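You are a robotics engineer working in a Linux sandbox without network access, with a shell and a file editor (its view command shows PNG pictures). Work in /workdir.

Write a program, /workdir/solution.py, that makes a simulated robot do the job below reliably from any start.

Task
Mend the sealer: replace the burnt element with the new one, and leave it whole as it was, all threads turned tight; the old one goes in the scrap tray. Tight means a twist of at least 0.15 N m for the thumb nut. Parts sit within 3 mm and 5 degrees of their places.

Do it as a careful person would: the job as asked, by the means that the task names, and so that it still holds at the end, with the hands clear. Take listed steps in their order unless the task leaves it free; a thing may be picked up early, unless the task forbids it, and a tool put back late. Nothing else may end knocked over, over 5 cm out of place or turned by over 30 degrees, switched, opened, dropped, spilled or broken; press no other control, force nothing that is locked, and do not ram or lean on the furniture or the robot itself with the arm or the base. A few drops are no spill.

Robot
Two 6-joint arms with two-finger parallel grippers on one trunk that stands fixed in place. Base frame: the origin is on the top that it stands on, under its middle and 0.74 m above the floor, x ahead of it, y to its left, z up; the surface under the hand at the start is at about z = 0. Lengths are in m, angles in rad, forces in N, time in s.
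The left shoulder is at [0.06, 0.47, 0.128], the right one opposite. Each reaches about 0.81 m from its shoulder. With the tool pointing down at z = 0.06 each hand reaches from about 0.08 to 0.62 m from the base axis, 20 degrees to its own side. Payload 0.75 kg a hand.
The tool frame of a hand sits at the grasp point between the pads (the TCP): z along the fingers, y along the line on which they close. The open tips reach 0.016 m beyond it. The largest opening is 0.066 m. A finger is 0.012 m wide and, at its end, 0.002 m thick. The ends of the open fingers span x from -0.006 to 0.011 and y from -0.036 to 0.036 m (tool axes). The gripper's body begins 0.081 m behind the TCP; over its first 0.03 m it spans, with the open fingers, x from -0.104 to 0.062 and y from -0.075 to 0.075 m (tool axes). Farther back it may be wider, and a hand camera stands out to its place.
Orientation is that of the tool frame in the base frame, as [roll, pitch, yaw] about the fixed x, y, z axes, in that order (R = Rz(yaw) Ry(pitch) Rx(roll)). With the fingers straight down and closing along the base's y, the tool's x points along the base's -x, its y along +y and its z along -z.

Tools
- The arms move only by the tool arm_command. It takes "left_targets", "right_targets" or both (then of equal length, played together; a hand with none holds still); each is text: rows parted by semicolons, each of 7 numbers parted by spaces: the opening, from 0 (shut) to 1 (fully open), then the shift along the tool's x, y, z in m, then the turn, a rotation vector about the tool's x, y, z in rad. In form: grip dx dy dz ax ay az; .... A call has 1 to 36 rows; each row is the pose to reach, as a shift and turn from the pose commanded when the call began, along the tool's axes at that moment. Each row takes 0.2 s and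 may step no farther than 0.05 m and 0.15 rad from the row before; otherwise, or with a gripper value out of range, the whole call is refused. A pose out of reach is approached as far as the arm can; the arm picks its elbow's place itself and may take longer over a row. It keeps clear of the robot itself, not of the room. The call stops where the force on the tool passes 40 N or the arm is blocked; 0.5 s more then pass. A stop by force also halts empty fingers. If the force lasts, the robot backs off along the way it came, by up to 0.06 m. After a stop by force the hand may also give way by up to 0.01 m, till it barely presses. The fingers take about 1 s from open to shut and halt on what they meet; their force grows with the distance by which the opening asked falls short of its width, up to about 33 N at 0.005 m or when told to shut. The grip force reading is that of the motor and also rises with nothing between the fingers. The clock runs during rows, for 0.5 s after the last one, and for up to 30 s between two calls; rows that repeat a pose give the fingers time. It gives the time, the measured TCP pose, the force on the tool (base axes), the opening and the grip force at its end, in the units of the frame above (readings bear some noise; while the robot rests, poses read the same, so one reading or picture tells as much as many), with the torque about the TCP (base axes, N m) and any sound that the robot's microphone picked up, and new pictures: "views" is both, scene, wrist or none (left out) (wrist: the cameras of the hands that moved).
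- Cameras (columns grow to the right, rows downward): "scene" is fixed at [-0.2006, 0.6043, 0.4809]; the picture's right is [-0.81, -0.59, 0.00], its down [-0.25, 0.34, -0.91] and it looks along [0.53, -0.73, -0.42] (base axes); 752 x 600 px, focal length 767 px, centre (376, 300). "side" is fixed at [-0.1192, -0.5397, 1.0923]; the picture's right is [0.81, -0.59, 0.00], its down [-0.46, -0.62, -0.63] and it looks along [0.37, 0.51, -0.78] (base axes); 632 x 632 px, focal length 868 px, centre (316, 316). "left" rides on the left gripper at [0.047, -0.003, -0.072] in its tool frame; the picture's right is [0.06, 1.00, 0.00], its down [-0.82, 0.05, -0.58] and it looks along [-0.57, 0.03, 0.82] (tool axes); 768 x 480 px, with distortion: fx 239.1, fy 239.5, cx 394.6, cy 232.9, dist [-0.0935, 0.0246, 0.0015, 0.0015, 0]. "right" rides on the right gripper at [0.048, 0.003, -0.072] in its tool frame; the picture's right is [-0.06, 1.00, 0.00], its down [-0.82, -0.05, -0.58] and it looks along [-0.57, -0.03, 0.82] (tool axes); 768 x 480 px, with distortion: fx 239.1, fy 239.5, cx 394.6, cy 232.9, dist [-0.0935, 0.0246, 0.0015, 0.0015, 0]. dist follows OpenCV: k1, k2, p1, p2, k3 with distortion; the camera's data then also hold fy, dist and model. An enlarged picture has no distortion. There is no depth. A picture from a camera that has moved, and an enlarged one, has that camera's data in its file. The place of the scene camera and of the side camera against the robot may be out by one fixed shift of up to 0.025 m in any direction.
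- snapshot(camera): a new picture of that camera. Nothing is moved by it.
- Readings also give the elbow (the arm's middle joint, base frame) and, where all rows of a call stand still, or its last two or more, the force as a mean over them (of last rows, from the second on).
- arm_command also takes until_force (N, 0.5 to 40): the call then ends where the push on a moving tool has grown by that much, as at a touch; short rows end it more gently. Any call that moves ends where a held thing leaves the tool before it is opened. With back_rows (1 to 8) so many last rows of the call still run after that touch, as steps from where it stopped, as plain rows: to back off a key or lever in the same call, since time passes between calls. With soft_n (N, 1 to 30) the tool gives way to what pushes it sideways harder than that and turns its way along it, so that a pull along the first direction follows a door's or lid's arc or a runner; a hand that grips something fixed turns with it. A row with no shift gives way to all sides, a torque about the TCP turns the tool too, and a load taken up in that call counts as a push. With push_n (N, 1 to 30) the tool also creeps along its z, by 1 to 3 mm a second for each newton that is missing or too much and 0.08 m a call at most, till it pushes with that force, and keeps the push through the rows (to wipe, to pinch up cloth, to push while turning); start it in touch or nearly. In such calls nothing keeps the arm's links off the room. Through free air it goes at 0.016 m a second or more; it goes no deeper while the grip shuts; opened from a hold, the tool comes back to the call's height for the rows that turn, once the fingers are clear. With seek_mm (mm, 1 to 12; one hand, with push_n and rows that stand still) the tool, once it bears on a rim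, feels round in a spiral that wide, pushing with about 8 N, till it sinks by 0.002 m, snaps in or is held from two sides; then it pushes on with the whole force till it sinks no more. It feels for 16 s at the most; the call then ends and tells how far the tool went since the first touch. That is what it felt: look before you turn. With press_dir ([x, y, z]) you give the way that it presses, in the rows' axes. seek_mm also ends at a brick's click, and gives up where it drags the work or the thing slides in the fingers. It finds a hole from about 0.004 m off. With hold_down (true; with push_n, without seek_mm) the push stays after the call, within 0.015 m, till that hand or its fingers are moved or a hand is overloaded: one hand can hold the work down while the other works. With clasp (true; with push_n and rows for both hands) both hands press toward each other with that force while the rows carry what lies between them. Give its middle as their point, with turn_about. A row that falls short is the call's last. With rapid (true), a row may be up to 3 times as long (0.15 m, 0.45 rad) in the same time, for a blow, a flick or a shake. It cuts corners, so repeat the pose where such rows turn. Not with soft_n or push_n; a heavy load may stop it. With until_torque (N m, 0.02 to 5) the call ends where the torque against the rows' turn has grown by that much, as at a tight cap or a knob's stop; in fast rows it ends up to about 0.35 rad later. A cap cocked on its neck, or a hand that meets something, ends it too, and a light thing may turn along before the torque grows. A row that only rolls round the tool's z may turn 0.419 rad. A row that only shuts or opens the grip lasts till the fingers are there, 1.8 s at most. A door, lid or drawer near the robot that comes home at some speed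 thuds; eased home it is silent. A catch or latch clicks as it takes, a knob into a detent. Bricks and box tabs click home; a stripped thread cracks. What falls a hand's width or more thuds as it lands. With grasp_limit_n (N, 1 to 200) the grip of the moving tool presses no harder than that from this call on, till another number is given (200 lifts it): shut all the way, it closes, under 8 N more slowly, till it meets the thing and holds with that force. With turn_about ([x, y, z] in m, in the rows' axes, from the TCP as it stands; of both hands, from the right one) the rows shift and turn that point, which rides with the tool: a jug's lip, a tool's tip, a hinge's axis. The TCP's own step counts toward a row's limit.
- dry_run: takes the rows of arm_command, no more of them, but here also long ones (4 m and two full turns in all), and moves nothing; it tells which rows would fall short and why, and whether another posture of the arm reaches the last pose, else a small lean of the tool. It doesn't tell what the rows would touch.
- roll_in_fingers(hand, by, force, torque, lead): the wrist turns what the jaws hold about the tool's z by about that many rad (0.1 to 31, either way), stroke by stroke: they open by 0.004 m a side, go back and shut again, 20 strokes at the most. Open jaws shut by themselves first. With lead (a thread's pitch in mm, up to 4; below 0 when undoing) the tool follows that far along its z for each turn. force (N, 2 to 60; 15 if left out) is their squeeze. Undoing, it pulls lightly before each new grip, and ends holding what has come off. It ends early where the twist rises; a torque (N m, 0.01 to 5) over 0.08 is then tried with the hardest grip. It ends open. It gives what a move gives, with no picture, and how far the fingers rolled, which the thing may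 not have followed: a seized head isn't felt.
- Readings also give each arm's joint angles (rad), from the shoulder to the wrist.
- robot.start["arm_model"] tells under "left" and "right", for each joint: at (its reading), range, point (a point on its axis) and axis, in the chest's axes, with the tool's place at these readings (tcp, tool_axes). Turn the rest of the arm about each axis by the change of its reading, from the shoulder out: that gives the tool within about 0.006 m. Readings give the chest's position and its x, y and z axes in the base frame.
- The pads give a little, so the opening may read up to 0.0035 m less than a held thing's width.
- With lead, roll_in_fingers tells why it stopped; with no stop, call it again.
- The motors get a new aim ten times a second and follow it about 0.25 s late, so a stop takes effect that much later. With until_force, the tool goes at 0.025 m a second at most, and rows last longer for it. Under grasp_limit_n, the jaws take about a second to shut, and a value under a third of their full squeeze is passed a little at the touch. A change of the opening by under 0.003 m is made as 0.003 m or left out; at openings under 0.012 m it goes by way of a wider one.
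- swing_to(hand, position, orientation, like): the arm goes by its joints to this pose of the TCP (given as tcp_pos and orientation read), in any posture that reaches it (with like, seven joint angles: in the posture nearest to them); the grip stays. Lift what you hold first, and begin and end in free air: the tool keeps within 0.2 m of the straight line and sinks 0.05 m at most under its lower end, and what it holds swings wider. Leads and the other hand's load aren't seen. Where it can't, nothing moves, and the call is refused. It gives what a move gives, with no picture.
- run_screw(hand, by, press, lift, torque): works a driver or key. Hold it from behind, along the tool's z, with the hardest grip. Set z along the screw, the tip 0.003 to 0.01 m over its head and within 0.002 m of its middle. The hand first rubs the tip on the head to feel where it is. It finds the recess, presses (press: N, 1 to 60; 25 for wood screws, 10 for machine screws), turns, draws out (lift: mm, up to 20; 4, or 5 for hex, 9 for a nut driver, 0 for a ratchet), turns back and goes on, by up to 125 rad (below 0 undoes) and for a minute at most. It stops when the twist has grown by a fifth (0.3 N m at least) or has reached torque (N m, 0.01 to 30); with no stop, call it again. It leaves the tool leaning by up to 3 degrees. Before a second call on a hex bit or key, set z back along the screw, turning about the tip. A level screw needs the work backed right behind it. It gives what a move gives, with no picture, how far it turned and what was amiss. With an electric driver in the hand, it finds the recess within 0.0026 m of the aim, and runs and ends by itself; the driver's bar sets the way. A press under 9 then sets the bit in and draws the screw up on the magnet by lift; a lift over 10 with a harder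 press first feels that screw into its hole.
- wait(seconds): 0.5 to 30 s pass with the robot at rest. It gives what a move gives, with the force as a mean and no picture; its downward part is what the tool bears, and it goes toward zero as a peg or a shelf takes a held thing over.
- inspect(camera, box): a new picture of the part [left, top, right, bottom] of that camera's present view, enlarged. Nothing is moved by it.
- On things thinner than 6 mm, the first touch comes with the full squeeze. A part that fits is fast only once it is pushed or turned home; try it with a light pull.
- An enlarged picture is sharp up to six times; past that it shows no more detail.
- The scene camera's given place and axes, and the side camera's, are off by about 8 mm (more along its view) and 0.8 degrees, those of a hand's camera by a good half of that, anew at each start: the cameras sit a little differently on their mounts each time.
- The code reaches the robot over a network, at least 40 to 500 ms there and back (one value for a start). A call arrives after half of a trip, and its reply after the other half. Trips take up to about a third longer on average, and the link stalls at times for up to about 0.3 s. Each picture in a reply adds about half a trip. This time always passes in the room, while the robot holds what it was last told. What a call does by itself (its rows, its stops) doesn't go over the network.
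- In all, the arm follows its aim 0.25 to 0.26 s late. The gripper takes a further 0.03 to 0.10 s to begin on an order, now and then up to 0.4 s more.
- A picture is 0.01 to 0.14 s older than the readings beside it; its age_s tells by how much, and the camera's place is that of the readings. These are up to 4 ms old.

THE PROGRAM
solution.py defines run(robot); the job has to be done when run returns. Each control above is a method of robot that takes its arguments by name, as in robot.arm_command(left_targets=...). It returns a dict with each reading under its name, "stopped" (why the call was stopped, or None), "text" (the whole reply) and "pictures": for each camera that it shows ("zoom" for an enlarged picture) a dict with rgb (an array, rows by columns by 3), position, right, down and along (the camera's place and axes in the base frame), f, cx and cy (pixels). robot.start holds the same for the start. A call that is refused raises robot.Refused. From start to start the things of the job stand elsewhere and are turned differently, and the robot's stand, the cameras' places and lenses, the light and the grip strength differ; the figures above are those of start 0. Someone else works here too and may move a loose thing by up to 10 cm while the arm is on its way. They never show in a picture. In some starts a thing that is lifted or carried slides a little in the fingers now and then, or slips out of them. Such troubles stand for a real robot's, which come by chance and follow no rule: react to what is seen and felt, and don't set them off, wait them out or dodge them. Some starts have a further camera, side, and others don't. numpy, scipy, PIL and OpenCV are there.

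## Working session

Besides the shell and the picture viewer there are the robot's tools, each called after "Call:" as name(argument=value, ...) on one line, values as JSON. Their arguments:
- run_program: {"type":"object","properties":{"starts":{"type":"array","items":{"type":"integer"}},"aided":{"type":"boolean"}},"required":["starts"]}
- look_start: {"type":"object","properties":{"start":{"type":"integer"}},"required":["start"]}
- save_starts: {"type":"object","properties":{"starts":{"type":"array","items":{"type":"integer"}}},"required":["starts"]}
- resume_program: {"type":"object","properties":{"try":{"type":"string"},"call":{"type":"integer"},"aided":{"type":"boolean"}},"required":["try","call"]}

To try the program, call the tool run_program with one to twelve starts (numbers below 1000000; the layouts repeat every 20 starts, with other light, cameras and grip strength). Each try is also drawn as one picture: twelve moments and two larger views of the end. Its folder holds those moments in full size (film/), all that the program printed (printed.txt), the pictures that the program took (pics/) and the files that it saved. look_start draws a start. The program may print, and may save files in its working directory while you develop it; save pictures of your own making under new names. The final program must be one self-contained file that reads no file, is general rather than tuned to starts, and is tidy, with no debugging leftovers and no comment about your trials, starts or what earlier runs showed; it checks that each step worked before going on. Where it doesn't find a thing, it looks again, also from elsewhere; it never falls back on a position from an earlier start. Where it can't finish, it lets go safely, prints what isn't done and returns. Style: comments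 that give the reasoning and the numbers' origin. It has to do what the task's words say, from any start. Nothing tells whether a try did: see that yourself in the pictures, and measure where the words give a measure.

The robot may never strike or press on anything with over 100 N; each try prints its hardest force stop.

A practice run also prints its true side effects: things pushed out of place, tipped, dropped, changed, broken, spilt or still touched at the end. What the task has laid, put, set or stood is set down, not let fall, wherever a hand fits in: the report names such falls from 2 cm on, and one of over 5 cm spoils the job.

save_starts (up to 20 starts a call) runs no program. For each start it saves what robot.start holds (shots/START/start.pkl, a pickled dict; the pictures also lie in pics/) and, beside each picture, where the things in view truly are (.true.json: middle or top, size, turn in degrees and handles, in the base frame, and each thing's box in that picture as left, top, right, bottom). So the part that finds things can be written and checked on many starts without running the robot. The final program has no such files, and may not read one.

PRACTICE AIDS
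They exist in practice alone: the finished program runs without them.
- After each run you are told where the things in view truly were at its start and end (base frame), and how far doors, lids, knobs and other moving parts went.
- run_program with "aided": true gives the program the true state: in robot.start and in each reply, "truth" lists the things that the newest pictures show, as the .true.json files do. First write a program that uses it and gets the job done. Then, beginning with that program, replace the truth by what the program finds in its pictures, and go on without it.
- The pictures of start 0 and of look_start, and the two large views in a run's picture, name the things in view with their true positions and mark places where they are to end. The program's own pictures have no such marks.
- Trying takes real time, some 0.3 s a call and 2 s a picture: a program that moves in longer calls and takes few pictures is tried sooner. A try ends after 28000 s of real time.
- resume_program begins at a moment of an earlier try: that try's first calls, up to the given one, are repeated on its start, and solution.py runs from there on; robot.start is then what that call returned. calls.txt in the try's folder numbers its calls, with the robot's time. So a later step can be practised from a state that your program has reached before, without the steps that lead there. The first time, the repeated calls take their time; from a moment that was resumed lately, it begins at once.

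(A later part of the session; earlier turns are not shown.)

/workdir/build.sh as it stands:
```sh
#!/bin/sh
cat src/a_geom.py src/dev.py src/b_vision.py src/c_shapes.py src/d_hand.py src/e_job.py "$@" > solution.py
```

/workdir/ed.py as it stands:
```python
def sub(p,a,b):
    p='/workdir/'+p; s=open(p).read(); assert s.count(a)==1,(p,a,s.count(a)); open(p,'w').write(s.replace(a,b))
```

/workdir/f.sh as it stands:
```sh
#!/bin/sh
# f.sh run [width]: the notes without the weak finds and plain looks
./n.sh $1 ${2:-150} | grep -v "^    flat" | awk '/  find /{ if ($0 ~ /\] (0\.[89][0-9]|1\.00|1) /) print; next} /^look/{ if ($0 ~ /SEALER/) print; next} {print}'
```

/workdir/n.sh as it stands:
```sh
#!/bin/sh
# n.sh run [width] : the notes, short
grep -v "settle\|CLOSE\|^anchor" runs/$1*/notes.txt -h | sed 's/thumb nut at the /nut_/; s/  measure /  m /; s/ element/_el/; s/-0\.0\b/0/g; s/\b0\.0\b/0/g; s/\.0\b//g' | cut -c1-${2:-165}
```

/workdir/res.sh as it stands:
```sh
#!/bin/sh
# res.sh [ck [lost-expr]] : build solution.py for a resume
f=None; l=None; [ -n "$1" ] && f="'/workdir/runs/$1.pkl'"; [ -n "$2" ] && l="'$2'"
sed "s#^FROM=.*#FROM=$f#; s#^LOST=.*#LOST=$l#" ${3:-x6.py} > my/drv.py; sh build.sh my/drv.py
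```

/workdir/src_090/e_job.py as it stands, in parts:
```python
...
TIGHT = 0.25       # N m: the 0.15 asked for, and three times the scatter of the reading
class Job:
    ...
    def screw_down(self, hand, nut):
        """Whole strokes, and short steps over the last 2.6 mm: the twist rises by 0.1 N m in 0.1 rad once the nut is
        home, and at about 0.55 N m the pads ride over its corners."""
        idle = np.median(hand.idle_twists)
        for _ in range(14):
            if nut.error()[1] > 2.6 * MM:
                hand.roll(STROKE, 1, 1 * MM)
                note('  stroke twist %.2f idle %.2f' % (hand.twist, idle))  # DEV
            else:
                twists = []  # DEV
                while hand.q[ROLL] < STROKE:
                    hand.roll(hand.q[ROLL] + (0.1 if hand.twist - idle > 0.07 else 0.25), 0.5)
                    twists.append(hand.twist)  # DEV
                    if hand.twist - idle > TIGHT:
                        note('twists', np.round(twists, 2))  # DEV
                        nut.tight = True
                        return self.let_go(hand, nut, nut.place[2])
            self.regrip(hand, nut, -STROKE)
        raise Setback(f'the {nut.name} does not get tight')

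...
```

```bash
cd /workdir && PYTHONPATH=. python - <<'EOF'
from ed import sub
import inspect
print(inspect.signature(sub))
EOF
grep -n "def screw_down" -A20 src/e_job.py | head -5; grep -n "^TIGHT" src/e_job.py
```

```text
(p, a, b)
978:    def screw_down(self, hand, nut):
979-        """Whole strokes, and short steps over the last 2.6 mm: the twist rises by 0.1 N m in 0.1 rad once the nut is
980-        home, and at about 0.55 N m the pads ride over its corners."""
981-        idle = np.median(hand.idle_twists)
982-        for _ in range(14):
379:TIGHT = 0.25       # N m: the 0.15 asked for, and three times the scatter of the reading
```

```bash
cd /workdir && PYTHONPATH=. python - <<'EOF'
from ed import sub
p='src/e_job.py'
sub(p,'''        """Whole strokes, and short steps over the last 2.6 mm: the twist rises by 0.1 N m in 0.1 rad once the nut is
        home, and at about 0.55 N m the pads ride over its corners."""
        idle = np.median(hand.idle_twists)
''','''        """Whole strokes, and short steps over the last 2.6 mm. Once the nut is home, the twist rises by 0.1 N m in
        0.1 rad, until the pads ride over its corners at 0.4 to 0.6 N m. One high reading may be chance; two are not."""
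        idle, firm = np.median(hand.idle_twists), 0
''')
sub(p,'''                    if hand.twist - idle > TIGHT:
''','''                    firm += hand.twist - idle > TIGHT
                    if firm == 2:
''')
EOF
sed -n 978,1000p src/e_job.py; ./n.sh 090_start700 190 | sed -n '/scrap tray pic/,/CHECKPOINT/p' | tail -14; grep -n "^TRAY" src/c_shapes.py
```

```text
    def screw_down(self, hand, nut):
        """Whole strokes, and short steps over the last 2.6 mm. Once the nut is home, the twist rises by 0.1 N m in
        0.1 rad, until the pads ride over its corners at 0.4 to 0.6 N m. One high reading may be chance; two are not."""
        idle, firm = np.median(hand.idle_twists), 0
        for _ in range(14):
            if nut.error()[1] > 2.6 * MM:
                hand.roll(STROKE, 1, 1 * MM)
                note('  stroke twist %.2f idle %.2f' % (hand.twist, idle))  # DEV
            else:
                twists = []  # DEV
                while hand.q[ROLL] < STROKE:
                    hand.roll(hand.q[ROLL] + (0.1 if hand.twist - idle > 0.07 else 0.25), 0.5)
                    twists.append(hand.twist)  # DEV
                    firm += hand.twist - idle > TIGHT
                    if firm == 2:
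                        note('twists', np.round(twists, 2))  # DEV
                        nut.tight = True
                        return self.let_go(hand, nut, nut.place[2])
            self.regrip(hand, nut, -STROKE)
        raise Setback(f'the {nut.name} does not get tight')

    # -- the steps: each can be begun again from wherever a setback has left things --

  gap [13]
look 45 l 1.00 82 moved [-0.2 -0.2 0.1] [0.5 39.1 105.2][0.5 -0.9] gap 13 
  m burnt_el 0.96 189 [0.6 -1.7 97.5][-0.9 -0.5 0.1]  moved [0 -0.7 0.3] held [0 -0.7 0.2][0 0 0] TRUE [0.4 -2.1] top 98 yaw 0 tilt 1
spot [0 0 13][0 0 0] [7] trunk [-298.8 18.1 -0.3][-0.1 0 -0.7]
look 46 l 0.98 129 moved [-1.5 1.2 -0.1] [-7.9 242.5 130.3][-0.2 0.4] gap 13 
  m burnt_el 0.98 194 [32.8 242.4 122.2][0.6 0.1 89.6]  moved [0 0.1 0.3] held [0.1 -0.7 0.6][0.3 0 0] TRUE [35.7 241.3] top 121 yaw 89 tilt 1
  m scrap tray 1.00 42 [34.2 240.5 25.6][0.1 0.1 89.6]  moved [0.1 -0.8 1.1]  TRUE [35.6 239.3] top 25 yaw -1 tilt 0
look 47 l 1.00 7 moved [0 0 0] [-8.1 243 49.8][0.2 0.2] gap 13 
  m burnt_el 0.98 195 [32.7 242.8 41.8][0.1 -0.2 89.5]  moved [0 0 -0.2] held [0.1 -0.7 0.4][0.1 0 0] TRUE [34.7 241.3] top 42 yaw 89 tilt 0
  set down [2.4 1.8 0.5][0.1 -0.5 -0.2] [ 0.7 -0.1 12.7]
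look 48 l 0.98 56 moved [0.5 -0.1 0.1] [-5.9 241.3 107.3][0.3 0.4] gap 30 
  m scrap tray 0.97 59 [36.3 234.2 24.5][-0.1 -0.1 89.8]  moved [2 -6.7 -1.6]  TRUE [35.5 231.3] top 25 yaw 0 tilt 0
  m burnt_el 0.99 208 [32.8 236.1 13.5][-0.1 -0.1 90.1]  moved [0.2 -6.6 0.3]  TRUE [34.5 235.3] top 13 yaw 90 tilt 0
CHECKPOINT 7 call 233
27:TRAY = box((-50, 50), (-125, 125), (-25, 0))
28:TRAY_WALLS = [box(x, y, (-25, 0)) for x, y in (((-50, -47), (-125, 125)), ((47, 50), (-125, 125)),
30:TRAY_FLOOR = 4 * MM
```

```bash
cd /workdir && python final.py && cp solution.py solution_095.py && ./res.sh
```

```text
undefined set()
unused {'run'}
unused attrs set()
2071 lines; over 120: 0 max 120
```

Call:
run_program(starts=[1001,1023,1045,1067,1088,1110,1132,1156,1178,1199,1209,1234], aided=true)

```text
start 1001: the program ran to its end; ended at 1172 s after 580 calls; force stops 0; side effects: none; picture: runs/095_start1001/film.png
truly, at the start (base frame, m): new element middle [0.436, -0.188, 0.021], turned -59.0 degrees; element cover middle [0.278, -0.065, 0.067], turned -90.0 degrees; thumb nut middle [0.263, 0.005, 0.07], turned -90.0 degrees; thumb nut middle [0.263, -0.135, 0.07], turned -90.0 degrees; burnt element middle [0.297, -0.065, 0.069], turned -90.0 degrees; scrap top [0.327, 0.175, 0.004], turned -90.0 degrees; spare sealer arm middle [0.297, -0.35, 0.25], turned to 125.0 degrees (shut 0.0, open 125.0); spare sealer middle [0.291, -0.09, 0.056], turned -90.0 degrees; scrap tray middle [0.327, 0.175, 0.013], turned -90.0 degrees; element rest middle [0.436, -0.188, 0.008], turned -59.0 degrees; leaflet middle [0.621, -0.058, 0.133], turned -86.0 degrees; bottle cap middle [0.237, 0.405, 0.011], turned 90.0 degrees; refill bottle middle [0.327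, 0.465, 0.07], turned -168.0 degrees; refill bottle middle [0.412, 0.465, 0.07], turned -121.0 degrees
truly, at the end (base frame, m): new element middle [0.295, -0.066, 0.069], turned -89.0 degrees; element cover middle [0.278, -0.064, 0.067], turned -90.0 degrees; thumb nut middle [0.261, 0.005, 0.07], turned 36.0 degrees; thumb nut middle [0.262, -0.135, 0.07], turned 143.0 degrees; burnt element middle [0.329, 0.169, 0.009], turned 0.0 degrees; scrap top [0.327, 0.167, 0.004], turned -90.0 degrees; spare sealer arm middle [0.298, -0.35, 0.25], turned to 125.0 degrees (shut 0.0, open 125.0); spare sealer middle [0.29, -0.09, 0.056], turned -90.0 degrees; bottle cap middle [0.237, 0.405, 0.011], turned 90.0 degrees; scrap tray middle [0.327, 0.167, 0.013], turned -90.0 degrees; refill bottle middle [0.327, 0.465, 0.07], turned -168.0 degrees; bottle cap middle [0.237, 0.465, 0.011], turned 90.0 degrees; element rest middle [0.436, -0.188, 0.008], turned -59.0 degrees; bottle cap middle [0.237, 0.525, 0.011], turned 90.0 degrees; refill bottle middle [0.412, 0.465, 0.07], turned -121.0 degrees; refill bottle middle [0.327, 0.55, 0.07], turned 98.0 degrees
truly, parts that move: spare sealer arm turns from 0 (shut) to 125 (open) degrees: 125 at the start, 125 to 125 on the way, 125 at the end
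SETBACK screw the thumb nut at the front back on : the thumb nut at the front does not go on call 357
DONE

start 1023: the program ran to its end; ended at 901 s after 540 calls; force stops 0; side effects: none; picture: runs/095_start1023/film.png
truly, at the start (base frame, m): new element middle [0.408, -0.015, 0.021], turned -95.0 degrees; element cover middle [0.278, -0.065, 0.067], turned -90.0 degrees; thumb nut middle [0.263, 0.005, 0.07], turned -90.0 degrees; thumb nut middle [0.263, -0.135, 0.07], turned -90.0 degrees; burnt element middle [0.297, -0.065, 0.069], turned -90.0 degrees; scrap top [0.327, 0.175, 0.004], turned -90.0 degrees; spare sealer arm middle [0.297, -0.35, 0.25], turned to 125.0 degrees (shut 0.0, open 125.0); spare sealer middle [0.291, -0.09, 0.056], turned -90.0 degrees; scrap tray middle [0.327, 0.175, 0.013], turned -90.0 degrees; element rest middle [0.408, -0.015, 0.008], turned -95.0 degrees; leaflet middle [0.587, -0.172, 0.133], turned -89.0 degrees; bottle cap middle [0.237, 0.405, 0.011], turned 90.0 degrees; refill bottle middle [0.327, 0.465, 0.07], turned -168.0 degrees; refill bottle middle [0.412, 0.465, 0.07], turned -121.0 degrees; bottle cap middle [0.237, 0.465, 0.011], turned 90.0 degrees
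truly, at the end (base frame, m): new element middle [0.295, -0.066, 0.069], turned -90.0 degrees; element cover middle [0.278, -0.065, 0.067], turned -90.0 degrees; thumb nut middle [0.261, 0.004, 0.07], turned -149.0 degrees; thumb nut middle [0.262, -0.136, 0.07], turned -146.0 degrees; burnt element middle [0.33, 0.168, 0.009], turned 1.0 degrees; scrap top [0.327, 0.167, 0.004], turned -89.0 degrees; spare sealer arm middle [0.298, -0.351, 0.25], turned to 125.0 degrees (shut 0.0, open 125.0); spare sealer middle [0.29, -0.09, 0.056], turned -90.0 degrees; bottle cap middle [0.237, 0.405, 0.011], turned 90.0 degrees; scrap tray middle [0.327, 0.167, 0.013], turned -89.0 degrees; refill bottle middle [0.327, 0.465, 0.07], turned -168.0 degrees; bottle cap middle [0.237, 0.465, 0.011], turned 90.0 degrees; bottle cap middle [0.237, 0.525, 0.011], turned 90.0 degrees; refill bottle middle [0.412, 0.465, 0.07], turned -121.0 degrees; refill bottle middle [0.327, 0.55, 0.07], turned 98.0 degrees; element rest middle [0.408, -0.015, 0.008], turned -95.0 degrees
truly, parts that move: spare sealer arm turns from 0 (shut) to 125 (open) degrees: 125 at the start, 125 to 125 on the way, 125 at the end
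DONE

start 1045: the program ran to its end; ended at 929 s after 589 calls; force stops 0; side effects: none; picture: runs/095_start1045/film.png
truly, at the start (base frame, m): new element middle [0.466, -0.035, 0.021], turned -93.0 degrees; element cover middle [0.278, -0.065, 0.067], turned -90.0 degrees; thumb nut middle [0.263, 0.005, 0.07], turned -90.0 degrees; thumb nut middle [0.263, -0.135, 0.07], turned -90.0 degrees; burnt element middle [0.297, -0.065, 0.069], turned -90.0 degrees; scrap top [0.327, 0.175, 0.004], turned -90.0 degrees; spare sealer arm middle [0.297, -0.35, 0.25], turned to 125.0 degrees (shut 0.0, open 125.0); spare sealer middle [0.291, -0.09, 0.056], turned -90.0 degrees; scrap tray middle [0.327, 0.175, 0.013], turned -90.0 degrees; element rest middle [0.466, -0.035, 0.008], turned -93.0 degrees; leaflet middle [0.617, -0.201, 0.133], turned -89.0 degrees; bottle cap middle [0.237, 0.405, 0.011], turned 90.0 degrees; refill bottle middle [0.327, 0.465, 0.07], turned -168.0 degrees; refill bottle middle [0.412, 0.465, 0.07], turned -121.0 degrees; bottle cap middle [0.237, 0.465, 0.011], turned 90.0 degrees
truly, at the end (base frame, m): new element middle [0.297, -0.065, 0.069], turned -90.0 degrees; element cover middle [0.279, -0.064, 0.067], turned -90.0 degrees; thumb nut middle [0.263, 0.005, 0.07], turned -153.0 degrees; thumb nut middle [0.263, -0.135, 0.07], turned -144.0 degrees; burnt element middle [0.329, 0.175, 0.009], turned 0.0 degrees; scrap top [0.327, 0.175, 0.004], turned -90.0 degrees; spare sealer arm middle [0.297, -0.35, 0.25], turned to 125.0 degrees (shut 0.0, open 125.0); spare sealer middle [0.291, -0.09, 0.056], turned -90.0 degrees; bottle cap middle [0.237, 0.405, 0.011], turned 90.0 degrees; scrap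 tray middle [0.327, 0.175, 0.013], turned -90.0 degrees; refill bottle middle [0.327, 0.465, 0.07], turned -168.0 degrees; bottle cap middle [0.237, 0.465, 0.011], turned 90.0 degrees; bottle cap middle [0.237, 0.525, 0.011], turned 90.0 degrees; refill bottle middle [0.412, 0.465, 0.07], turned -121.0 degrees; refill bottle middle [0.327, 0.55, 0.07], turned 98.0 degrees; bottle cap middle [0.237, 0.585, 0.011], turned 90.0 degrees
truly, parts that move: spare sealer arm turns from 0 (shut) to 125 (open) degrees: 125 at the start, 125 to 125 on the way, 125 at the end
DONE

start 1067: the program ran to its end; ended at 1083 s after 530 calls; force stops 0; side effects: none; picture: runs/095_start1067/film.png
truly, at the start (base frame, m): new element middle [0.465, -0.102, 0.021], turned -89.0 degrees; element cover middle [0.278, -0.065, 0.067], turned -90.0 degrees; thumb nut middle [0.263, 0.005, 0.07], turned -90.0 degrees; thumb nut middle [0.263, -0.135, 0.07], turned -90.0 degrees; burnt element middle [0.297, -0.065, 0.069], turned -90.0 degrees; scrap top [0.327, 0.175, 0.004], turned -90.0 degrees; spare sealer arm middle [0.297, -0.35, 0.25], turned to 125.0 degrees (shut 0.0, open 125.0); spare sealer middle [0.291, -0.09, 0.056], turned -90.0 degrees; scrap tray middle [0.327, 0.175, 0.013], turned -90.0 degrees; element rest middle [0.465, -0.102, 0.008], turned -89.0 degrees; bottle cap middle [0.237, 0.405, 0.011], turned 90.0 degrees; leaflet middle [0.648, 0.002, 0.133], turned -91.0 degrees; refill bottle middle [0.327, 0.465, 0.07], turned -168.0 degrees
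truly, at the end (base frame, m): 
truly, parts that move: spare sealer arm turns from 0 (shut) to 125 (open) degrees: 125 at the start, 125 to 125 on the way, 125 at the end
SETBACK put the burnt element in the scrap tray : the left hand was stopped in row 14 (left hand): the held thing left the tool; the command call 209
DONE

start 1088: the program ran to its end; ended at 844 s after 492 calls; force stops 0; side effects: none; picture: runs/095_start1088/film.png
truly, at the start (base frame, m): new element middle [0.445, -0.127, 0.021], turned -95.0 degrees; element cover middle [0.278, -0.065, 0.067], turned -90.0 degrees; thumb nut middle [0.263, 0.005, 0.07], turned -90.0 degrees; thumb nut middle [0.263, -0.135, 0.07], turned -90.0 degrees; burnt element middle [0.297, -0.065, 0.069], turned -90.0 degrees; scrap top [0.327, 0.175, 0.004], turned -90.0 degrees; spare sealer arm middle [0.297, -0.35, 0.25], turned to 125.0 degrees (shut 0.0, open 125.0); scrap tray middle [0.327, 0.175, 0.013], turned -90.0 degrees; spare sealer middle [0.291, -0.09, 0.056], turned -90.0 degrees; element rest middle [0.445, -0.127, 0.008], turned -95.0 degrees; leaflet middle [0.641, -0.173, 0.133], turned -92.0 degrees; bottle cap middle [0.237, 0.405, 0.011], turned 90.0 degrees; refill bottle middle [0.327, 0.465, 0.07], turned -168.0 degrees; refill bottle middle [0.412, 0.465, 0.07], turned -121.0 degrees; bottle cap middle [0.237, 0.465, 0.011], turned 90.0 degrees
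truly, at the end (base frame, m): new element middle [0.296, -0.066, 0.069], turned -90.0 degrees; element cover middle [0.279, -0.064, 0.067], turned -90.0 degrees; thumb nut middle [0.263, 0.005, 0.07], turned -84.0 degrees; thumb nut middle [0.263, -0.135, 0.07], turned -147.0 degrees; burnt element middle [0.329, 0.175, 0.009], turned 0.0 degrees; scrap top [0.327, 0.175, 0.004], turned -90.0 degrees; spare sealer arm middle [0.297, -0.35, 0.25], turned to 125.0 degrees (shut 0.0, open 125.0); spare sealer middle [0.291, -0.09, 0.056], turned -90.0 degrees; bottle cap middle [0.237, 0.405, 0.011], turned 90.0 degrees; scrap tray middle [0.327, 0.175, 0.013], turned -90.0 degrees; refill bottle middle [0.327, 0.465, 0.07], turned -168.0 degrees; bottle cap middle [0.237, 0.465, 0.011], turned 90.0 degrees; refill bottle middle [0.412, 0.465, 0.07], turned -121.0 degrees; bottle cap middle [0.237, 0.525, 0.011], turned 90.0 degrees; element rest middle [0.445, -0.127, 0.008], turned -95.0 degrees; refill bottle middle [0.327, 0.55, 0.07], turned 98.0 degrees
truly, parts that move: spare sealer arm turns from 0 (shut) to 125 (open) degrees: 125 at the start, 125 to 125 on the way, 125 at the end
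DONE

start 1110: the program ran to its end; ended at 858 s after 480 calls; force stops 0; side effects: none; picture: runs/095_start1110/film.png
truly, at the start (base frame, m): new element middle [0.423, -0.024, 0.021], turned -77.0 degrees; element cover middle [0.278, -0.065, 0.067], turned -90.0 degrees; thumb nut middle [0.263, 0.005, 0.07], turned -90.0 degrees; thumb nut middle [0.263, -0.135, 0.07], turned -90.0 degrees; burnt element middle [0.297, -0.065, 0.069], turned -90.0 degrees; scrap top [0.327, 0.175, 0.004], turned -90.0 degrees; spare sealer middle [0.291, -0.09, 0.056], turned -90.0 degrees; spare sealer arm middle [0.297, -0.35, 0.25], turned to 125.0 degrees (shut 0.0, open 125.0); scrap tray middle [0.327, 0.175, 0.013], turned -90.0 degrees; element rest middle [0.423, -0.024, 0.008], turned -77.0 degrees; leaflet middle [0.577, -0.009, 0.133], turned -90.0 degrees; bottle cap middle [0.237, 0.405, 0.011], turned 90.0 degrees; refill bottle middle [0.327, 0.465, 0.07], turned -168.0 degrees; refill bottle middle [0.412, 0.465, 0.07], turned -121.0 degrees; bottle cap middle [0.237, 0.465, 0.011], turned 90.0 degrees
truly, at the end (base frame, m): new element middle [0.295, -0.065, 0.069], turned -89.0 degrees; element cover middle [0.277, -0.065, 0.067], turned -90.0 degrees; thumb nut middle [0.261, 0.004, 0.07], turned -141.0 degrees; thumb nut middle [0.262, -0.136, 0.07], turned -148.0 degrees; burnt element middle [0.327, 0.184, 0.009], turned -1.0 degrees; scrap top [0.327, 0.181, 0.004], turned -91.0 degrees; spare sealer arm middle [0.298, -0.35, 0.25], turned to 125.0 degrees (shut 0.0, open 125.0); spare sealer middle [0.29, -0.09, 0.056], turned -89.0 degrees; bottle cap middle [0.237, 0.405, 0.011], turned 90.0 degrees; scrap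 tray middle [0.327, 0.181, 0.013], turned -91.0 degrees; refill bottle middle [0.327, 0.465, 0.07], turned -168.0 degrees; bottle cap middle [0.237, 0.465, 0.011], turned 90.0 degrees; bottle cap middle [0.237, 0.525, 0.011], turned 90.0 degrees; refill bottle middle [0.412, 0.465, 0.07], turned -121.0 degrees; refill bottle middle [0.327, 0.55, 0.07], turned 98.0 degrees; element rest middle [0.423, -0.024, 0.008], turned -77.0 degrees
truly, parts that move: spare sealer arm turns from 0 (shut) to 125 (open) degrees: 125 at the start, 125 to 125 on the way, 125 at the end
DONE

start 1132: the program ran to its end; ended at 843 s after 498 calls; force stops 0; side effects: none; picture: runs/095_start1132/film.png
truly, at the start (base frame, m): new element middle [0.408, -0.089, 0.021], turned -95.0 degrees; element cover middle [0.278, -0.065, 0.067], turned -90.0 degrees; thumb nut middle [0.263, 0.005, 0.07], turned -90.0 degrees; thumb nut middle [0.263, -0.135, 0.07], turned -90.0 degrees; burnt element middle [0.297, -0.065, 0.069], turned -90.0 degrees; scrap top [0.327, 0.175, 0.004], turned -90.0 degrees; spare sealer arm middle [0.297, -0.35, 0.25], turned to 125.0 degrees (shut 0.0, open 125.0); scrap tray middle [0.327, 0.175, 0.013], turned -90.0 degrees; spare sealer middle [0.291, -0.09, 0.056], turned -90.0 degrees; leaflet middle [0.573, -0.22, 0.133], turned -90.0 degrees; element rest middle [0.408, -0.089, 0.008], turned -95.0 degrees; bottle cap middle [0.237, 0.405, 0.011], turned 90.0 degrees; refill bottle middle [0.327, 0.465, 0.07], turned -168.0 degrees; refill bottle middle [0.412, 0.465, 0.07], turned -121.0 degrees; bottle cap middle [0.237, 0.465, 0.011], turned 90.0 degrees
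truly, at the end (base frame, m): new element middle [0.294, -0.066, 0.069], turned -89.0 degrees; element cover middle [0.276, -0.065, 0.067], turned -90.0 degrees; thumb nut middle [0.26, 0.004, 0.07], turned -127.0 degrees; thumb nut middle [0.262, -0.136, 0.07], turned -149.0 degrees; burnt element middle [0.329, 0.168, 0.009], turned 1.0 degrees; scrap top [0.327, 0.167, 0.004], turned -89.0 degrees; spare sealer arm middle [0.299, -0.35, 0.25], turned to 125.0 degrees (shut 0.0, open 125.0); spare sealer middle [0.289, -0.09, 0.056], turned -89.0 degrees; bottle cap middle [0.237, 0.405, 0.011], turned 90.0 degrees; scrap tray middle [0.327, 0.167, 0.013], turned -89.0 degrees; bottle cap middle [0.237, 0.465, 0.011], turned 90.0 degrees; refill bottle middle [0.327, 0.465, 0.07], turned -168.0 degrees; element rest middle [0.408, -0.089, 0.008], turned -95.0 degrees; bottle cap middle [0.237, 0.525, 0.011], turned 90.0 degrees; refill bottle middle [0.412, 0.465, 0.07], turned -121.0 degrees; refill bottle middle [0.327, 0.55, 0.07], turned 98.0 degrees
truly, parts that move: spare sealer arm turns from 0 (shut) to 125 (open) degrees: 125 at the start, 125 to 125 on the way, 125 at the end
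DONE

start 1156: the program ran to its end; ended at 978 s after 543 calls; force stops 0; side effects: none; picture: runs/095_start1156/film.png
truly, at the start (base frame, m): new element middle [0.422, -0.156, 0.021], turned -106.0 degrees; element cover middle [0.278, -0.065, 0.067], turned -90.0 degrees; thumb nut middle [0.263, 0.005, 0.07], turned -90.0 degrees; thumb nut middle [0.263, -0.135, 0.07], turned -90.0 degrees; burnt element middle [0.297, -0.065, 0.069], turned -90.0 degrees; scrap top [0.327, 0.175, 0.004], turned -90.0 degrees; spare sealer arm middle [0.297, -0.35, 0.25], turned to 125.0 degrees (shut 0.0, open 125.0); scrap tray middle [0.327, 0.175, 0.013], turned -90.0 degrees; spare sealer middle [0.291, -0.09, 0.056], turned -90.0 degrees; element rest middle [0.422, -0.156, 0.008], turned -106.0 degrees; leaflet middle [0.627, -0.027, 0.133], turned -94.0 degrees; bottle cap middle [0.237, 0.405, 0.011], turned 90.0 degrees; refill bottle middle [0.327, 0.465, 0.07], turned -168.0 degrees; refill bottle middle [0.412, 0.465, 0.07], turned -121.0 degrees; bottle cap middle [0.237, 0.465, 0.011], turned 90.0 degrees
truly, at the end (base frame, m): new element middle [0.295, -0.065, 0.069], turned -89.0 degrees; element cover middle [0.277, -0.065, 0.067], turned -89.0 degrees; thumb nut middle [0.259, 0.004, 0.07], turned -145.0 degrees; thumb nut middle [0.262, -0.136, 0.07], turned -144.0 degrees; burnt element middle [0.327, 0.181, 0.009], turned -1.0 degrees; scrap top [0.326, 0.181, 0.004], turned -92.0 degrees; spare sealer arm middle [0.299, -0.35, 0.25], turned to 125.0 degrees (shut 0.0, open 125.0); spare sealer middle [0.289, -0.09, 0.056], turned -89.0 degrees; bottle cap middle [0.237, 0.405, 0.011], turned 90.0 degrees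; scrap tray middle [0.326, 0.181, 0.013], turned -92.0 degrees; bottle cap middle [0.237, 0.465, 0.011], turned 90.0 degrees; refill bottle middle [0.327, 0.465, 0.07], turned -168.0 degrees; element rest middle [0.422, -0.156, 0.008], turned -106.0 degrees; bottle cap middle [0.237, 0.525, 0.011], turned 90.0 degrees; refill bottle middle [0.412, 0.465, 0.07], turned -121.0 degrees; refill bottle middle [0.327, 0.55, 0.07], turned 98.0 degrees
truly, parts that move: spare sealer arm turns from 0 (shut) to 125 (open) degrees: 125 at the start, 125 to 125 on the way, 125 at the end
DONE

start 1178: the program ran to its end; ended at 898 s after 516 calls; force stops 0; side effects: none; picture: runs/095_start1178/film.png
truly, at the start (base frame, m): new element middle [0.439, -0.163, 0.021], turned -117.0 degrees; element cover middle [0.278, -0.065, 0.067], turned -90.0 degrees; thumb nut middle [0.263, 0.005, 0.07], turned -90.0 degrees; thumb nut middle [0.263, -0.135, 0.07], turned -90.0 degrees; burnt element middle [0.297, -0.065, 0.069], turned -90.0 degrees; scrap top [0.327, 0.175, 0.004], turned -90.0 degrees; spare sealer arm middle [0.297, -0.35, 0.25], turned to 125.0 degrees (shut 0.0, open 125.0); scrap tray middle [0.327, 0.175, 0.013], turned -90.0 degrees; spare sealer middle [0.291, -0.09, 0.056], turned -90.0 degrees; element rest middle [0.439, -0.163, 0.008], turned -117.0 degrees; leaflet middle [0.63, -0.029, 0.133], turned -86.0 degrees; bottle cap middle [0.237, 0.405, 0.011], turned 90.0 degrees; refill bottle middle [0.327, 0.465, 0.07], turned -168.0 degrees; refill bottle middle [0.412, 0.465, 0.07], turned -121.0 degrees; bottle cap middle [0.237, 0.465, 0.011], turned 90.0 degrees
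truly, at the end (base frame, m): new element middle [0.296, -0.065, 0.069], turned -89.0 degrees; element cover middle [0.277, -0.065, 0.067], turned -89.0 degrees; thumb nut middle [0.26, 0.004, 0.07], turned 140.0 degrees; thumb nut middle [0.262, -0.136, 0.07], turned -138.0 degrees; burnt element middle [0.33, 0.168, 0.009], turned 0.0 degrees; scrap top [0.328, 0.167, 0.004], turned -90.0 degrees; spare sealer arm middle [0.298, -0.35, 0.25], turned to 125.0 degrees (shut 0.0, open 125.0); spare sealer middle [0.289, -0.09, 0.056], turned -89.0 degrees; bottle cap middle [0.237, 0.405, 0.011], turned 90.0 degrees; scrap tray middle [0.328, 0.167, 0.013], turned -90.0 degrees; refill bottle middle [0.327, 0.465, 0.07], turned -168.0 degrees; bottle cap middle [0.237, 0.465, 0.011], turned 90.0 degrees; element rest middle [0.439, -0.163, 0.008], turned -117.0 degrees; bottle cap middle [0.237, 0.525, 0.011], turned 90.0 degrees; refill bottle middle [0.412, 0.465, 0.07], turned -121.0 degrees; refill bottle middle [0.327, 0.55, 0.07], turned 98.0 degrees
truly, parts that move: spare sealer arm turns from 0 (shut) to 125 (open) degrees: 125 at the start, 125 to 125 on the way, 125 at the end
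SETBACK put the cover back : the cover is not where it was call 256
DONE

start 1199: the program ran to its end; ended at 1024 s after 587 calls; force stops 0; side effects: none; picture: runs/095_start1199/film.png
truly, at the start (base frame, m): new element middle [0.396, -0.136, 0.021], turned -76.0 degrees; element cover middle [0.278, -0.065, 0.067], turned -90.0 degrees; thumb nut middle [0.263, 0.005, 0.07], turned -90.0 degrees; thumb nut middle [0.263, -0.135, 0.07], turned -90.0 degrees; burnt element middle [0.297, -0.065, 0.069], turned -90.0 degrees; scrap top [0.327, 0.175, 0.004], turned -90.0 degrees; spare sealer arm middle [0.297, -0.35, 0.25], turned to 125.0 degrees (shut 0.0, open 125.0); spare sealer middle [0.291, -0.09, 0.056], turned -90.0 degrees; scrap tray middle [0.327, 0.175, 0.013], turned -90.0 degrees; element rest middle [0.396, -0.136, 0.008], turned -76.0 degrees; leaflet middle [0.589, -0.226, 0.133], turned -89.0 degrees; bottle cap middle [0.237, 0.405, 0.011], turned 90.0 degrees
truly, at the end (base frame, m): new element middle [0.297, -0.065, 0.069], turned -90.0 degrees; element cover middle [0.279, -0.064, 0.067], turned -90.0 degrees; thumb nut middle [0.262, 0.005, 0.07], turned 11.0 degrees; thumb nut middle [0.263, -0.135, 0.07], turned -124.0 degrees; burnt element middle [0.323, 0.168, 0.009], turned 0.0 degrees; scrap top [0.327, 0.167, 0.004], turned -90.0 degrees; spare sealer arm middle [0.297, -0.35, 0.25], turned to 125.0 degrees (shut 0.0, open 125.0); spare sealer middle [0.291, -0.09, 0.056], turned -90.0 degrees; bottle cap middle [0.237, 0.405, 0.011], turned 90.0 degrees; scrap tray middle [0.327, 0.167, 0.013], turned -90.0 degrees; refill bottle middle [0.327, 0.465, 0.07], turned -168.0 degrees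; bottle cap middle [0.237, 0.465, 0.011], turned 90.0 degrees; element rest middle [0.396, -0.136, 0.008], turned -76.0 degrees; refill bottle middle [0.412, 0.465, 0.07], turned -121.0 degrees; bottle cap middle [0.237, 0.525, 0.011], turned 90.0 degrees; refill bottle middle [0.327, 0.55, 0.07], turned 98.0 degrees
truly, parts that move: spare sealer arm turns from 0 (shut) to 125 (open) degrees: 125 at the start, 125 to 125 on the way, 125 at the end
SETBACK put in the new element : the right hand was stopped in row 3 (right hand): the held thing left the tool; the comman call 275
DONE

start 1209: the program ran to its end; ended at 945 s after 525 calls; force stops 0; side effects: none; picture: runs/095_start1209/film.png
truly, at the start (base frame, m): new element middle [0.372, -0.149, 0.021], turned -84.0 degrees; element cover middle [0.228, -0.065, 0.067], turned -90.0 degrees; thumb nut middle [0.213, 0.005, 0.07], turned -90.0 degrees; thumb nut middle [0.213, -0.135, 0.07], turned -90.0 degrees; burnt element middle [0.247, -0.065, 0.069], turned -90.0 degrees; scrap top [0.277, 0.175, 0.004], turned -90.0 degrees; spare sealer arm middle [0.247, -0.35, 0.25], turned to 125.0 degrees (shut 0.0, open 125.0); spare sealer middle [0.241, -0.09, 0.056], turned -90.0 degrees; element rest middle [0.372, -0.149, 0.008], turned -84.0 degrees; scrap tray middle [0.277, 0.175, 0.013], turned -90.0 degrees; leaflet middle [0.531, -0.06, 0.133], turned -94.0 degrees; refill bottle middle [0.362, 0.465, 0.07], turned -121.0 degrees; refill bottle middle [0.277, 0.465, 0.07], turned -168.0 degrees
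truly, at the end (base frame, m): new element middle [0.246, -0.065, 0.069], turned -90.0 degrees; element cover middle [0.228, -0.065, 0.067], turned -90.0 degrees; thumb nut middle [0.212, 0.005, 0.07], turned -120.0 degrees; thumb nut middle [0.213, -0.135, 0.07], turned -177.0 degrees; burnt element middle [0.279, 0.176, 0.009], turned 0.0 degrees; scrap top [0.277, 0.177, 0.004], turned -91.0 degrees; spare sealer arm middle [0.248, -0.35, 0.25], turned to 125.0 degrees (shut 0.0, open 125.0); spare sealer middle [0.24, -0.09, 0.056], turned -90.0 degrees; bottle cap middle [0.187, 0.405, 0.011], turned 90.0 degrees; scrap tray middle [0.277, 0.177, 0.013], turned -91.0 degrees; refill bottle middle [0.277, 0.465, 0.07], turned -168.0 degrees; bottle cap middle [0.187, 0.465, 0.011], turned 90.0 degrees; element rest middle [0.372, -0.149, 0.008], turned -84.0 degrees; bottle cap middle [0.187, 0.525, 0.011], turned 90.0 degrees; refill bottle middle [0.362, 0.465, 0.07], turned -121.0 degrees; refill bottle middle [0.277, 0.55, 0.07], turned 98.0 degrees
truly, parts that move: spare sealer arm turns from 0 (shut) to 125 (open) degrees: 125 at the start, 125 to 125 on the way, 125 at the end
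SETBACK screw the thumb nut at the hinge back on : the thumb nut at the hinge is not where it was call 406
DONE

start 1234: the program ran to its end; ended at 1146 s after 546 calls; force stops 0; side effects: none; picture: runs/095_start1234/film.png
truly, at the start (base frame, m): new element middle [0.387, -0.095, 0.021], turned -96.0 degrees; element cover middle [0.278, -0.015, 0.067], turned -90.0 degrees; thumb nut middle [0.263, 0.055, 0.07], turned -90.0 degrees; thumb nut middle [0.263, -0.085, 0.07], turned -90.0 degrees; burnt element middle [0.297, -0.015, 0.069], turned -90.0 degrees; scrap top [0.327, 0.225, 0.004], turned -90.0 degrees; spare sealer arm middle [0.297, -0.3, 0.25], turned to 125.0 degrees (shut 0.0, open 125.0); spare sealer middle [0.291, -0.04, 0.056], turned -90.0 degrees; element rest middle [0.387, -0.095, 0.008], turned -96.0 degrees; scrap tray middle [0.327, 0.225, 0.013], turned -90.0 degrees; leaflet middle [0.602, -0.028, 0.133], turned -99.0 degrees; bottle cap middle [0.237, 0.455, 0.011], turned 90.0 degrees; refill bottle middle [0.327, 0.515, 0.07], turned -168.0 degrees; refill bottle middle [0.412, 0.515, 0.07], turned -121.0 degrees; bottle cap middle [0.237, 0.515, 0.011], turned 90.0 degrees
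truly, at the end (base frame, m): new element middle [0.295, -0.016, 0.069], turned -89.0 degrees; element cover middle [0.277, -0.015, 0.067], turned -89.0 degrees; thumb nut middle [0.26, 0.054, 0.07], turned -127.0 degrees; thumb nut middle [0.262, -0.086, 0.07], turned -169.0 degrees; burnt element middle [0.329, 0.226, 0.009], turned 0.0 degrees; scrap top [0.327, 0.225, 0.004], turned -90.0 degrees; spare sealer arm middle [0.298, -0.3, 0.25], turned to 125.0 degrees (shut 0.0, open 125.0); spare sealer middle [0.289, -0.04, 0.056], turned -89.0 degrees; bottle cap middle [0.237, 0.455, 0.011], turned 90.0 degrees; scrap tray middle [0.327, 0.225, 0.013], turned -90.0 degrees; bottle cap middle [0.237, 0.515, 0.011], turned 90.0 degrees; refill bottle middle [0.327, 0.515, 0.07], turned -168.0 degrees; element rest middle [0.387, -0.095, 0.008], turned -96.0 degrees; bottle cap middle [0.237, 0.575, 0.011], turned 90.0 degrees; refill bottle middle [0.412, 0.515, 0.07], turned -121.0 degrees; refill bottle middle [0.327, 0.6, 0.07], turned 98.0 degrees
truly, parts that move: spare sealer arm turns from 0 (shut) to 125 (open) degrees: 125 at the start, 125 to 125 on the way, 125 at the end
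SETBACK put the cover back : the cover is not where it was call 268
DONE
```

View /workdir/runs/095_start1067/film.png

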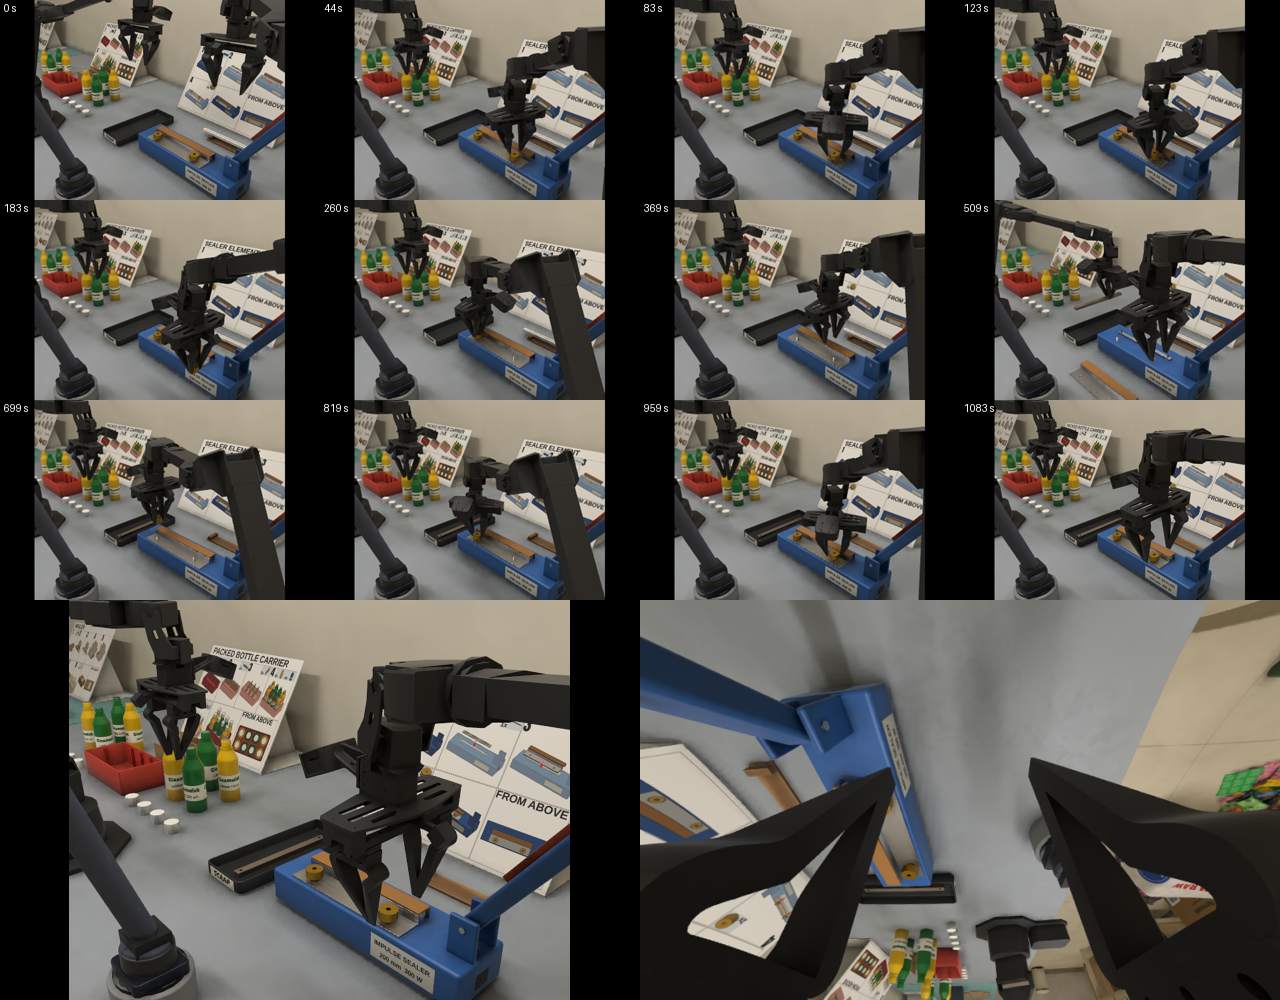

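```bash
cd /workdir && python final.py >/dev/null; ./n.sh 095_start1067 170 | tail -7; for r in runs/095_start*; do echo "$r $(grep -h '^twists' $r/notes.txt | sed 's/\]//' | awk '{printf "| %s %s %s ", $(NF-2), $(NF-1), $NF}') NM $(grep -c 'NOT MOUNTED' $r/notes.txt) $(grep -h SOUND $r/notes.txt | cut -c1-90| tr '\n' ' ')"; done
```

```text
  m cover 1.00 181 [1.1 0.9 76.9][0 0 0]  moved [0 0 0]  TRUE [-154.6 -2.4] top 19 yaw -1 tilt 0
look 111 r 0.96 407 moved [0 0.2 0.1] [-20.1 -38.9 185.4][0.1 -0.2] gap 66 
  m nut_hinge 0.97 93 [-34 -70 78.9][0 0 56.7]  moved [0 0 -1.6]  TRUE [-118 -139.1] top 18 yaw 68 tilt 0
  tight at [0 -0.1]
CHECKPOINT 11 call 529
===== take the hands clear pic 112
CHECKPOINT 12 call 530
runs/095_start1001 | 0.26 0.32 0.4 | 0.26 0.33 0.37  NM 3 
runs/095_start1023 | 0.26 0.31 0.41 | 0.04 0.34 0.35  NM 0 
runs/095_start1045 | 0.26 0.33 0.42 | 0.21 0.32 0.31  NM 0 
runs/095_start1067 | 0.26 0.34 0.44 | 0.27 0.31 0.38  NM 0 
runs/095_start1088 | 0.24 0.3 0.37 | 0.21 0.29 0.45  NM 0 
runs/095_start1110 | 0.17 0.32 0.37 | 0.08 0.31 0.35  NM 0 
runs/095_start1132 | 0.27 0.35 0.41 | 0.2 0.31 0.42  NM 0 
runs/095_start1156 | 0.27 0.31 0.39 | 0.05 0.32 0.31  NM 0 
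runs/095_start1178 | 0.1 0.33 0.37 | 0.11 0.39 0.44  NM 0 
runs/095_start1199 | 0.07 0.28 0.38 | 0.27 0.33 0.39  NM 0 
runs/095_start1209 | 0.25 0.32 0.36 | 0. 0.31 0.36  NM 0 
runs/095_start1234 | 0.26 0.3 0.33 | 0.25 -0. 0.32  NM 0 
```

```bash
cd /workdir && ./f.sh 095_start1067 150 | sed -n '/SETBACK/,/CHECKPOINT/p' | grep -v "^grasp\|^  grasp\|^spot\|^sealer" | head -14; echo; ./f.sh 095_start1001 165 | sed -n '/front back on/,/stroke/p' | grep "aim\|MOUNTED\|mounted\|gap\|held \[[-0-9. ]*[1-9]" | sed 's/moved \[[^]]*\]//' | head -30
```

```text
SETBACK the left hand was stopped in row 14 (left hand): the held thing left the tool; the commanded pose is now the measured one call 209
  find burnt_el on its side [15] 0.98 136 [45.3 160.9 13.4][0.1 0.4 82.5]  TRUE [45.3 161.1] top 9 yaw 83 tilt 180
  find burnt_el upside down [10] 0.98 149 [45.7 162.5 10.6][-0.1 -0.1 82.7]  TRUE [45.3 161.1] top 9 yaw 83 tilt 180
  find burnt_el on its side [30] 0.96 131 [45 160.6 12.4][0 0.2 82.5] ASKEW TRUE [45.3 161.1] top 9 yaw 83 tilt 180
  find burnt_el upside down [25] 0.99 146 [45.8 163 11.8][0 0.1 82.6] ASKEW TRUE [45.3 161.1] top 9 yaw 83 tilt 180
  m burnt_el 1.00 144 [46 162.8 9.7][0 0 82.6]  moved [-0.5 0.5 -1.4]  TRUE [45.3 161.1] top 9 yaw 83 tilt 180
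  m burnt_el 0.99 143 [46.5 162.7 9.7][0 0 82.6]  moved [0.1 0 -0.6]  TRUE [45.3 161.1] top 9 yaw 83 tilt 180
  m burnt_el 0.97 140 [47 162.4 9.6][0 0 82.6]  moved [0.3 -0.3 -0.3]  TRUE [45.3 161.1] top 9 yaw 83 tilt 180
  gap [12.9]
  m burnt_el 0.94 123 [47.3 163.7 35.3][4.2 -4.6 82.6]  moved [-0.7 -0.1 -0.4] held [-0.2 0.7 -0.4][0.2 0 0.2] TRUE [46.3 163.1] top 36 yaw 83 tilt 17
  m burnt_el 0.94 122 [36.5 237.6 118][0.2 0.4 89.3]  moved [0 0 -0.3] held [-0.2 0.7 -0.7][0.3 0 0.3] TRUE [36.6 237.3] top 118 yaw 89 tilt 178
  m scrap tray 0.97 60 [36.8 240 25.5][-0.1 -0.1 89.2]  moved [1.3 0.1 1.3]  TRUE [36.6 239.3] top 25 yaw -1 tilt 0
  m burnt_el 0.94 123 [35.9 238.2 41.7][0 -0.1 89.4]  moved [0 0 0.5] held [-0.2 0.7 -0.3][0 0 0.3] TRUE [36.6 238.3] top 41 yaw 89 tilt 178
  set down [0.1 0.7 1.1][0.2 -0.3 0.3] [ 2.4 -1.7  9.5]

  gap [23.1]
  m nut_front 1.00 67 [-162.8 -157.2 44.6][1.3 0 40.6]   held [0.3 0 -1.3][0 0.5 2.9] TRUE [-165 -159] top 47 yaw 76 tilt 2
  m nut_front 0.92 61 [-35.8 70.9 133.4][0.3 -0.6 79.5]   held [0.4 0 -1.2][0.2 0.2 4.7] TRUE [-36 68] top 135 yaw 113 tilt 2
  m nut_front 1.00 65 [-35 70.3 96.2][-0.3 -0.6 80.7]   held [0.6 0.1 -1.7][-0.1 0.5 5.8] TRUE [-36 66] top 98 yaw 114 tilt 2
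  m nut_front 1.00 66 [-33.8 70 96.1][-0.2 -0.7 75.4]   held [0.5 0 -1.6][0 0.5 5] TRUE [-35 66] top 98 yaw 109 tilt 2
  aim [0.3 -0.2 0.1][-0.6 -0.1 75.4] hover [6.1]
  m nut_front 1.00 66 [-34.1 67.4 89.1][-0.8 -0.2 75.5]   held [0.4 0 -1.4][-0.1 0.4 5.2] TRUE [-35 66] top 91 yaw 109 tilt 2
  NOT MOUNTED [3.6] [-1.2 -4.6  7.4]
  m nut_front 0.94 62 [-34.2 71 132.5][0.5 -0.2 79.6]   held [0.3 0 -1.1][0.2 0.1 4.4] TRUE [-35 69] top 134 yaw 114 tilt 2
  m nut_front 0.98 65 [-34.3 68.4 93.3][-0.3 -0.4 79.2]   held [0.4 0.1 -1.5][-0.1 0.5 4.6] TRUE [-35 66] top 95 yaw 113 tilt 2
  m nut_front 0.98 65 [-33.6 69.9 95.3][0 -1.2 78.2]   held [0.5 0.1 -1.6][-0.1 0.4 6] TRUE [-34 68] top 97 yaw 111 tilt 1
  m nut_front 1.00 65 [-33.8 70.1 95.8][0.1 -1.2 82.4]   held [0.5 0.1 -1.5][0 0.5 6] TRUE [-34 68] top 98 yaw 115 tilt 1
  aim [0.3 -0.2 0.1][-0.2 -0.6 82.4] hover [5.8]
  m nut_front 1.00 66 [-33.2 70 88.8][-0.4 -0.6 82.1]   held [0.4 0 -1.4][0 0.5 5.7] TRUE [-34 68] top 90 yaw 115 tilt 1
  NOT MOUNTED [3.3] [ -4.1 -10.6   5.1]
  m nut_front 1.00 66 [-168.7 -154.8 128.6][0 0.2 80.6]   held [0.4 0 -1.3][0 0.4 5.8] TRUE [-167 -158] top 131 yaw 114 tilt 2
  m nut_front 1.00 66 [-169.1 -155.2 49.6][-0.1 0.4 80.2]   held [0.4 0 -1.3][0 0.4 5.4] TRUE [-167 -158] top 52 yaw 114 tilt 2
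  gap [25]
  m nut_front 1.00 70 [-164.5 -158.8 48.2][1.1 0.1 52.9]   held [1 0.3 -0.7][-0.3 0.5 0] TRUE [-166 -160] top 48 yaw 113 tilt 0
  m nut_front 0.93 65 [-36.8 70.1 130.9][0.2 -0.4 74.9]   held [1 0.3 -0.6][-0.1 0.2 0.2] TRUE [-37 69] top 131 yaw 136 tilt 1
  m nut_front 1.00 70 [-34.8 68.7 96.8][-0.2 -0.5 75]   held [1.3 0.4 -1][-0.3 0.4 0.2] TRUE [-35 68] top 97 yaw 136 tilt 1
  m nut_front 1.00 70 [-35.2 70.1 95.8][0.5 -0.5 70.4]   held [1.3 0.4 -1.1][-0.3 0.5 0] TRUE [-36 69] top 96 yaw 131 tilt 1
  aim [-0.3 -0.1 0.1][0.1 0.1 70.3] hover [5.8]
  m nut_front 1.00 70 [-35.5 69.3 90.1][0 0.1 69.8]   held [1.1 0.4 -0.8][-0.4 0.5 -0.5] TRUE [-36 69] top 90 yaw 131 tilt 0
  NOT MOUNTED [4.6] [ 0.   0.4 11.4]
  m nut_front 0.96 67 [-34.3 70.4 134.2][0.4 -0.3 74.9]   held [1 0.3 -0.5][-0.2 0.3 -0.5] TRUE [-35 70] top 134 yaw 136 tilt 0
  m nut_front 1.00 70 [-33.9 68.8 97.1][0 -0.4 74.6]   held [1.2 0.3 -0.9][-0.2 0.5 -0.1] TRUE [-34 68] top 97 yaw 135 tilt 1
  m nut_front 1.00 70 [-33.9 71.2 96.8][0.7 -1 79]   held [1.1 0.4 -0.8][-0.2 0.5 -0.1] TRUE [-34 71] top 97 yaw 140 tilt 1
  aim [0.2 0.1 0.1][0.3 -0.3 79] hover [6.8]
  m nut_front 1.00 70 [-34.1 70.3 85][0.2 0.3 79.4]   held [1 0.3 -0.6][-0.1 0.4 0.4] TRUE [-35 70] top 85 yaw 140 tilt 0
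```

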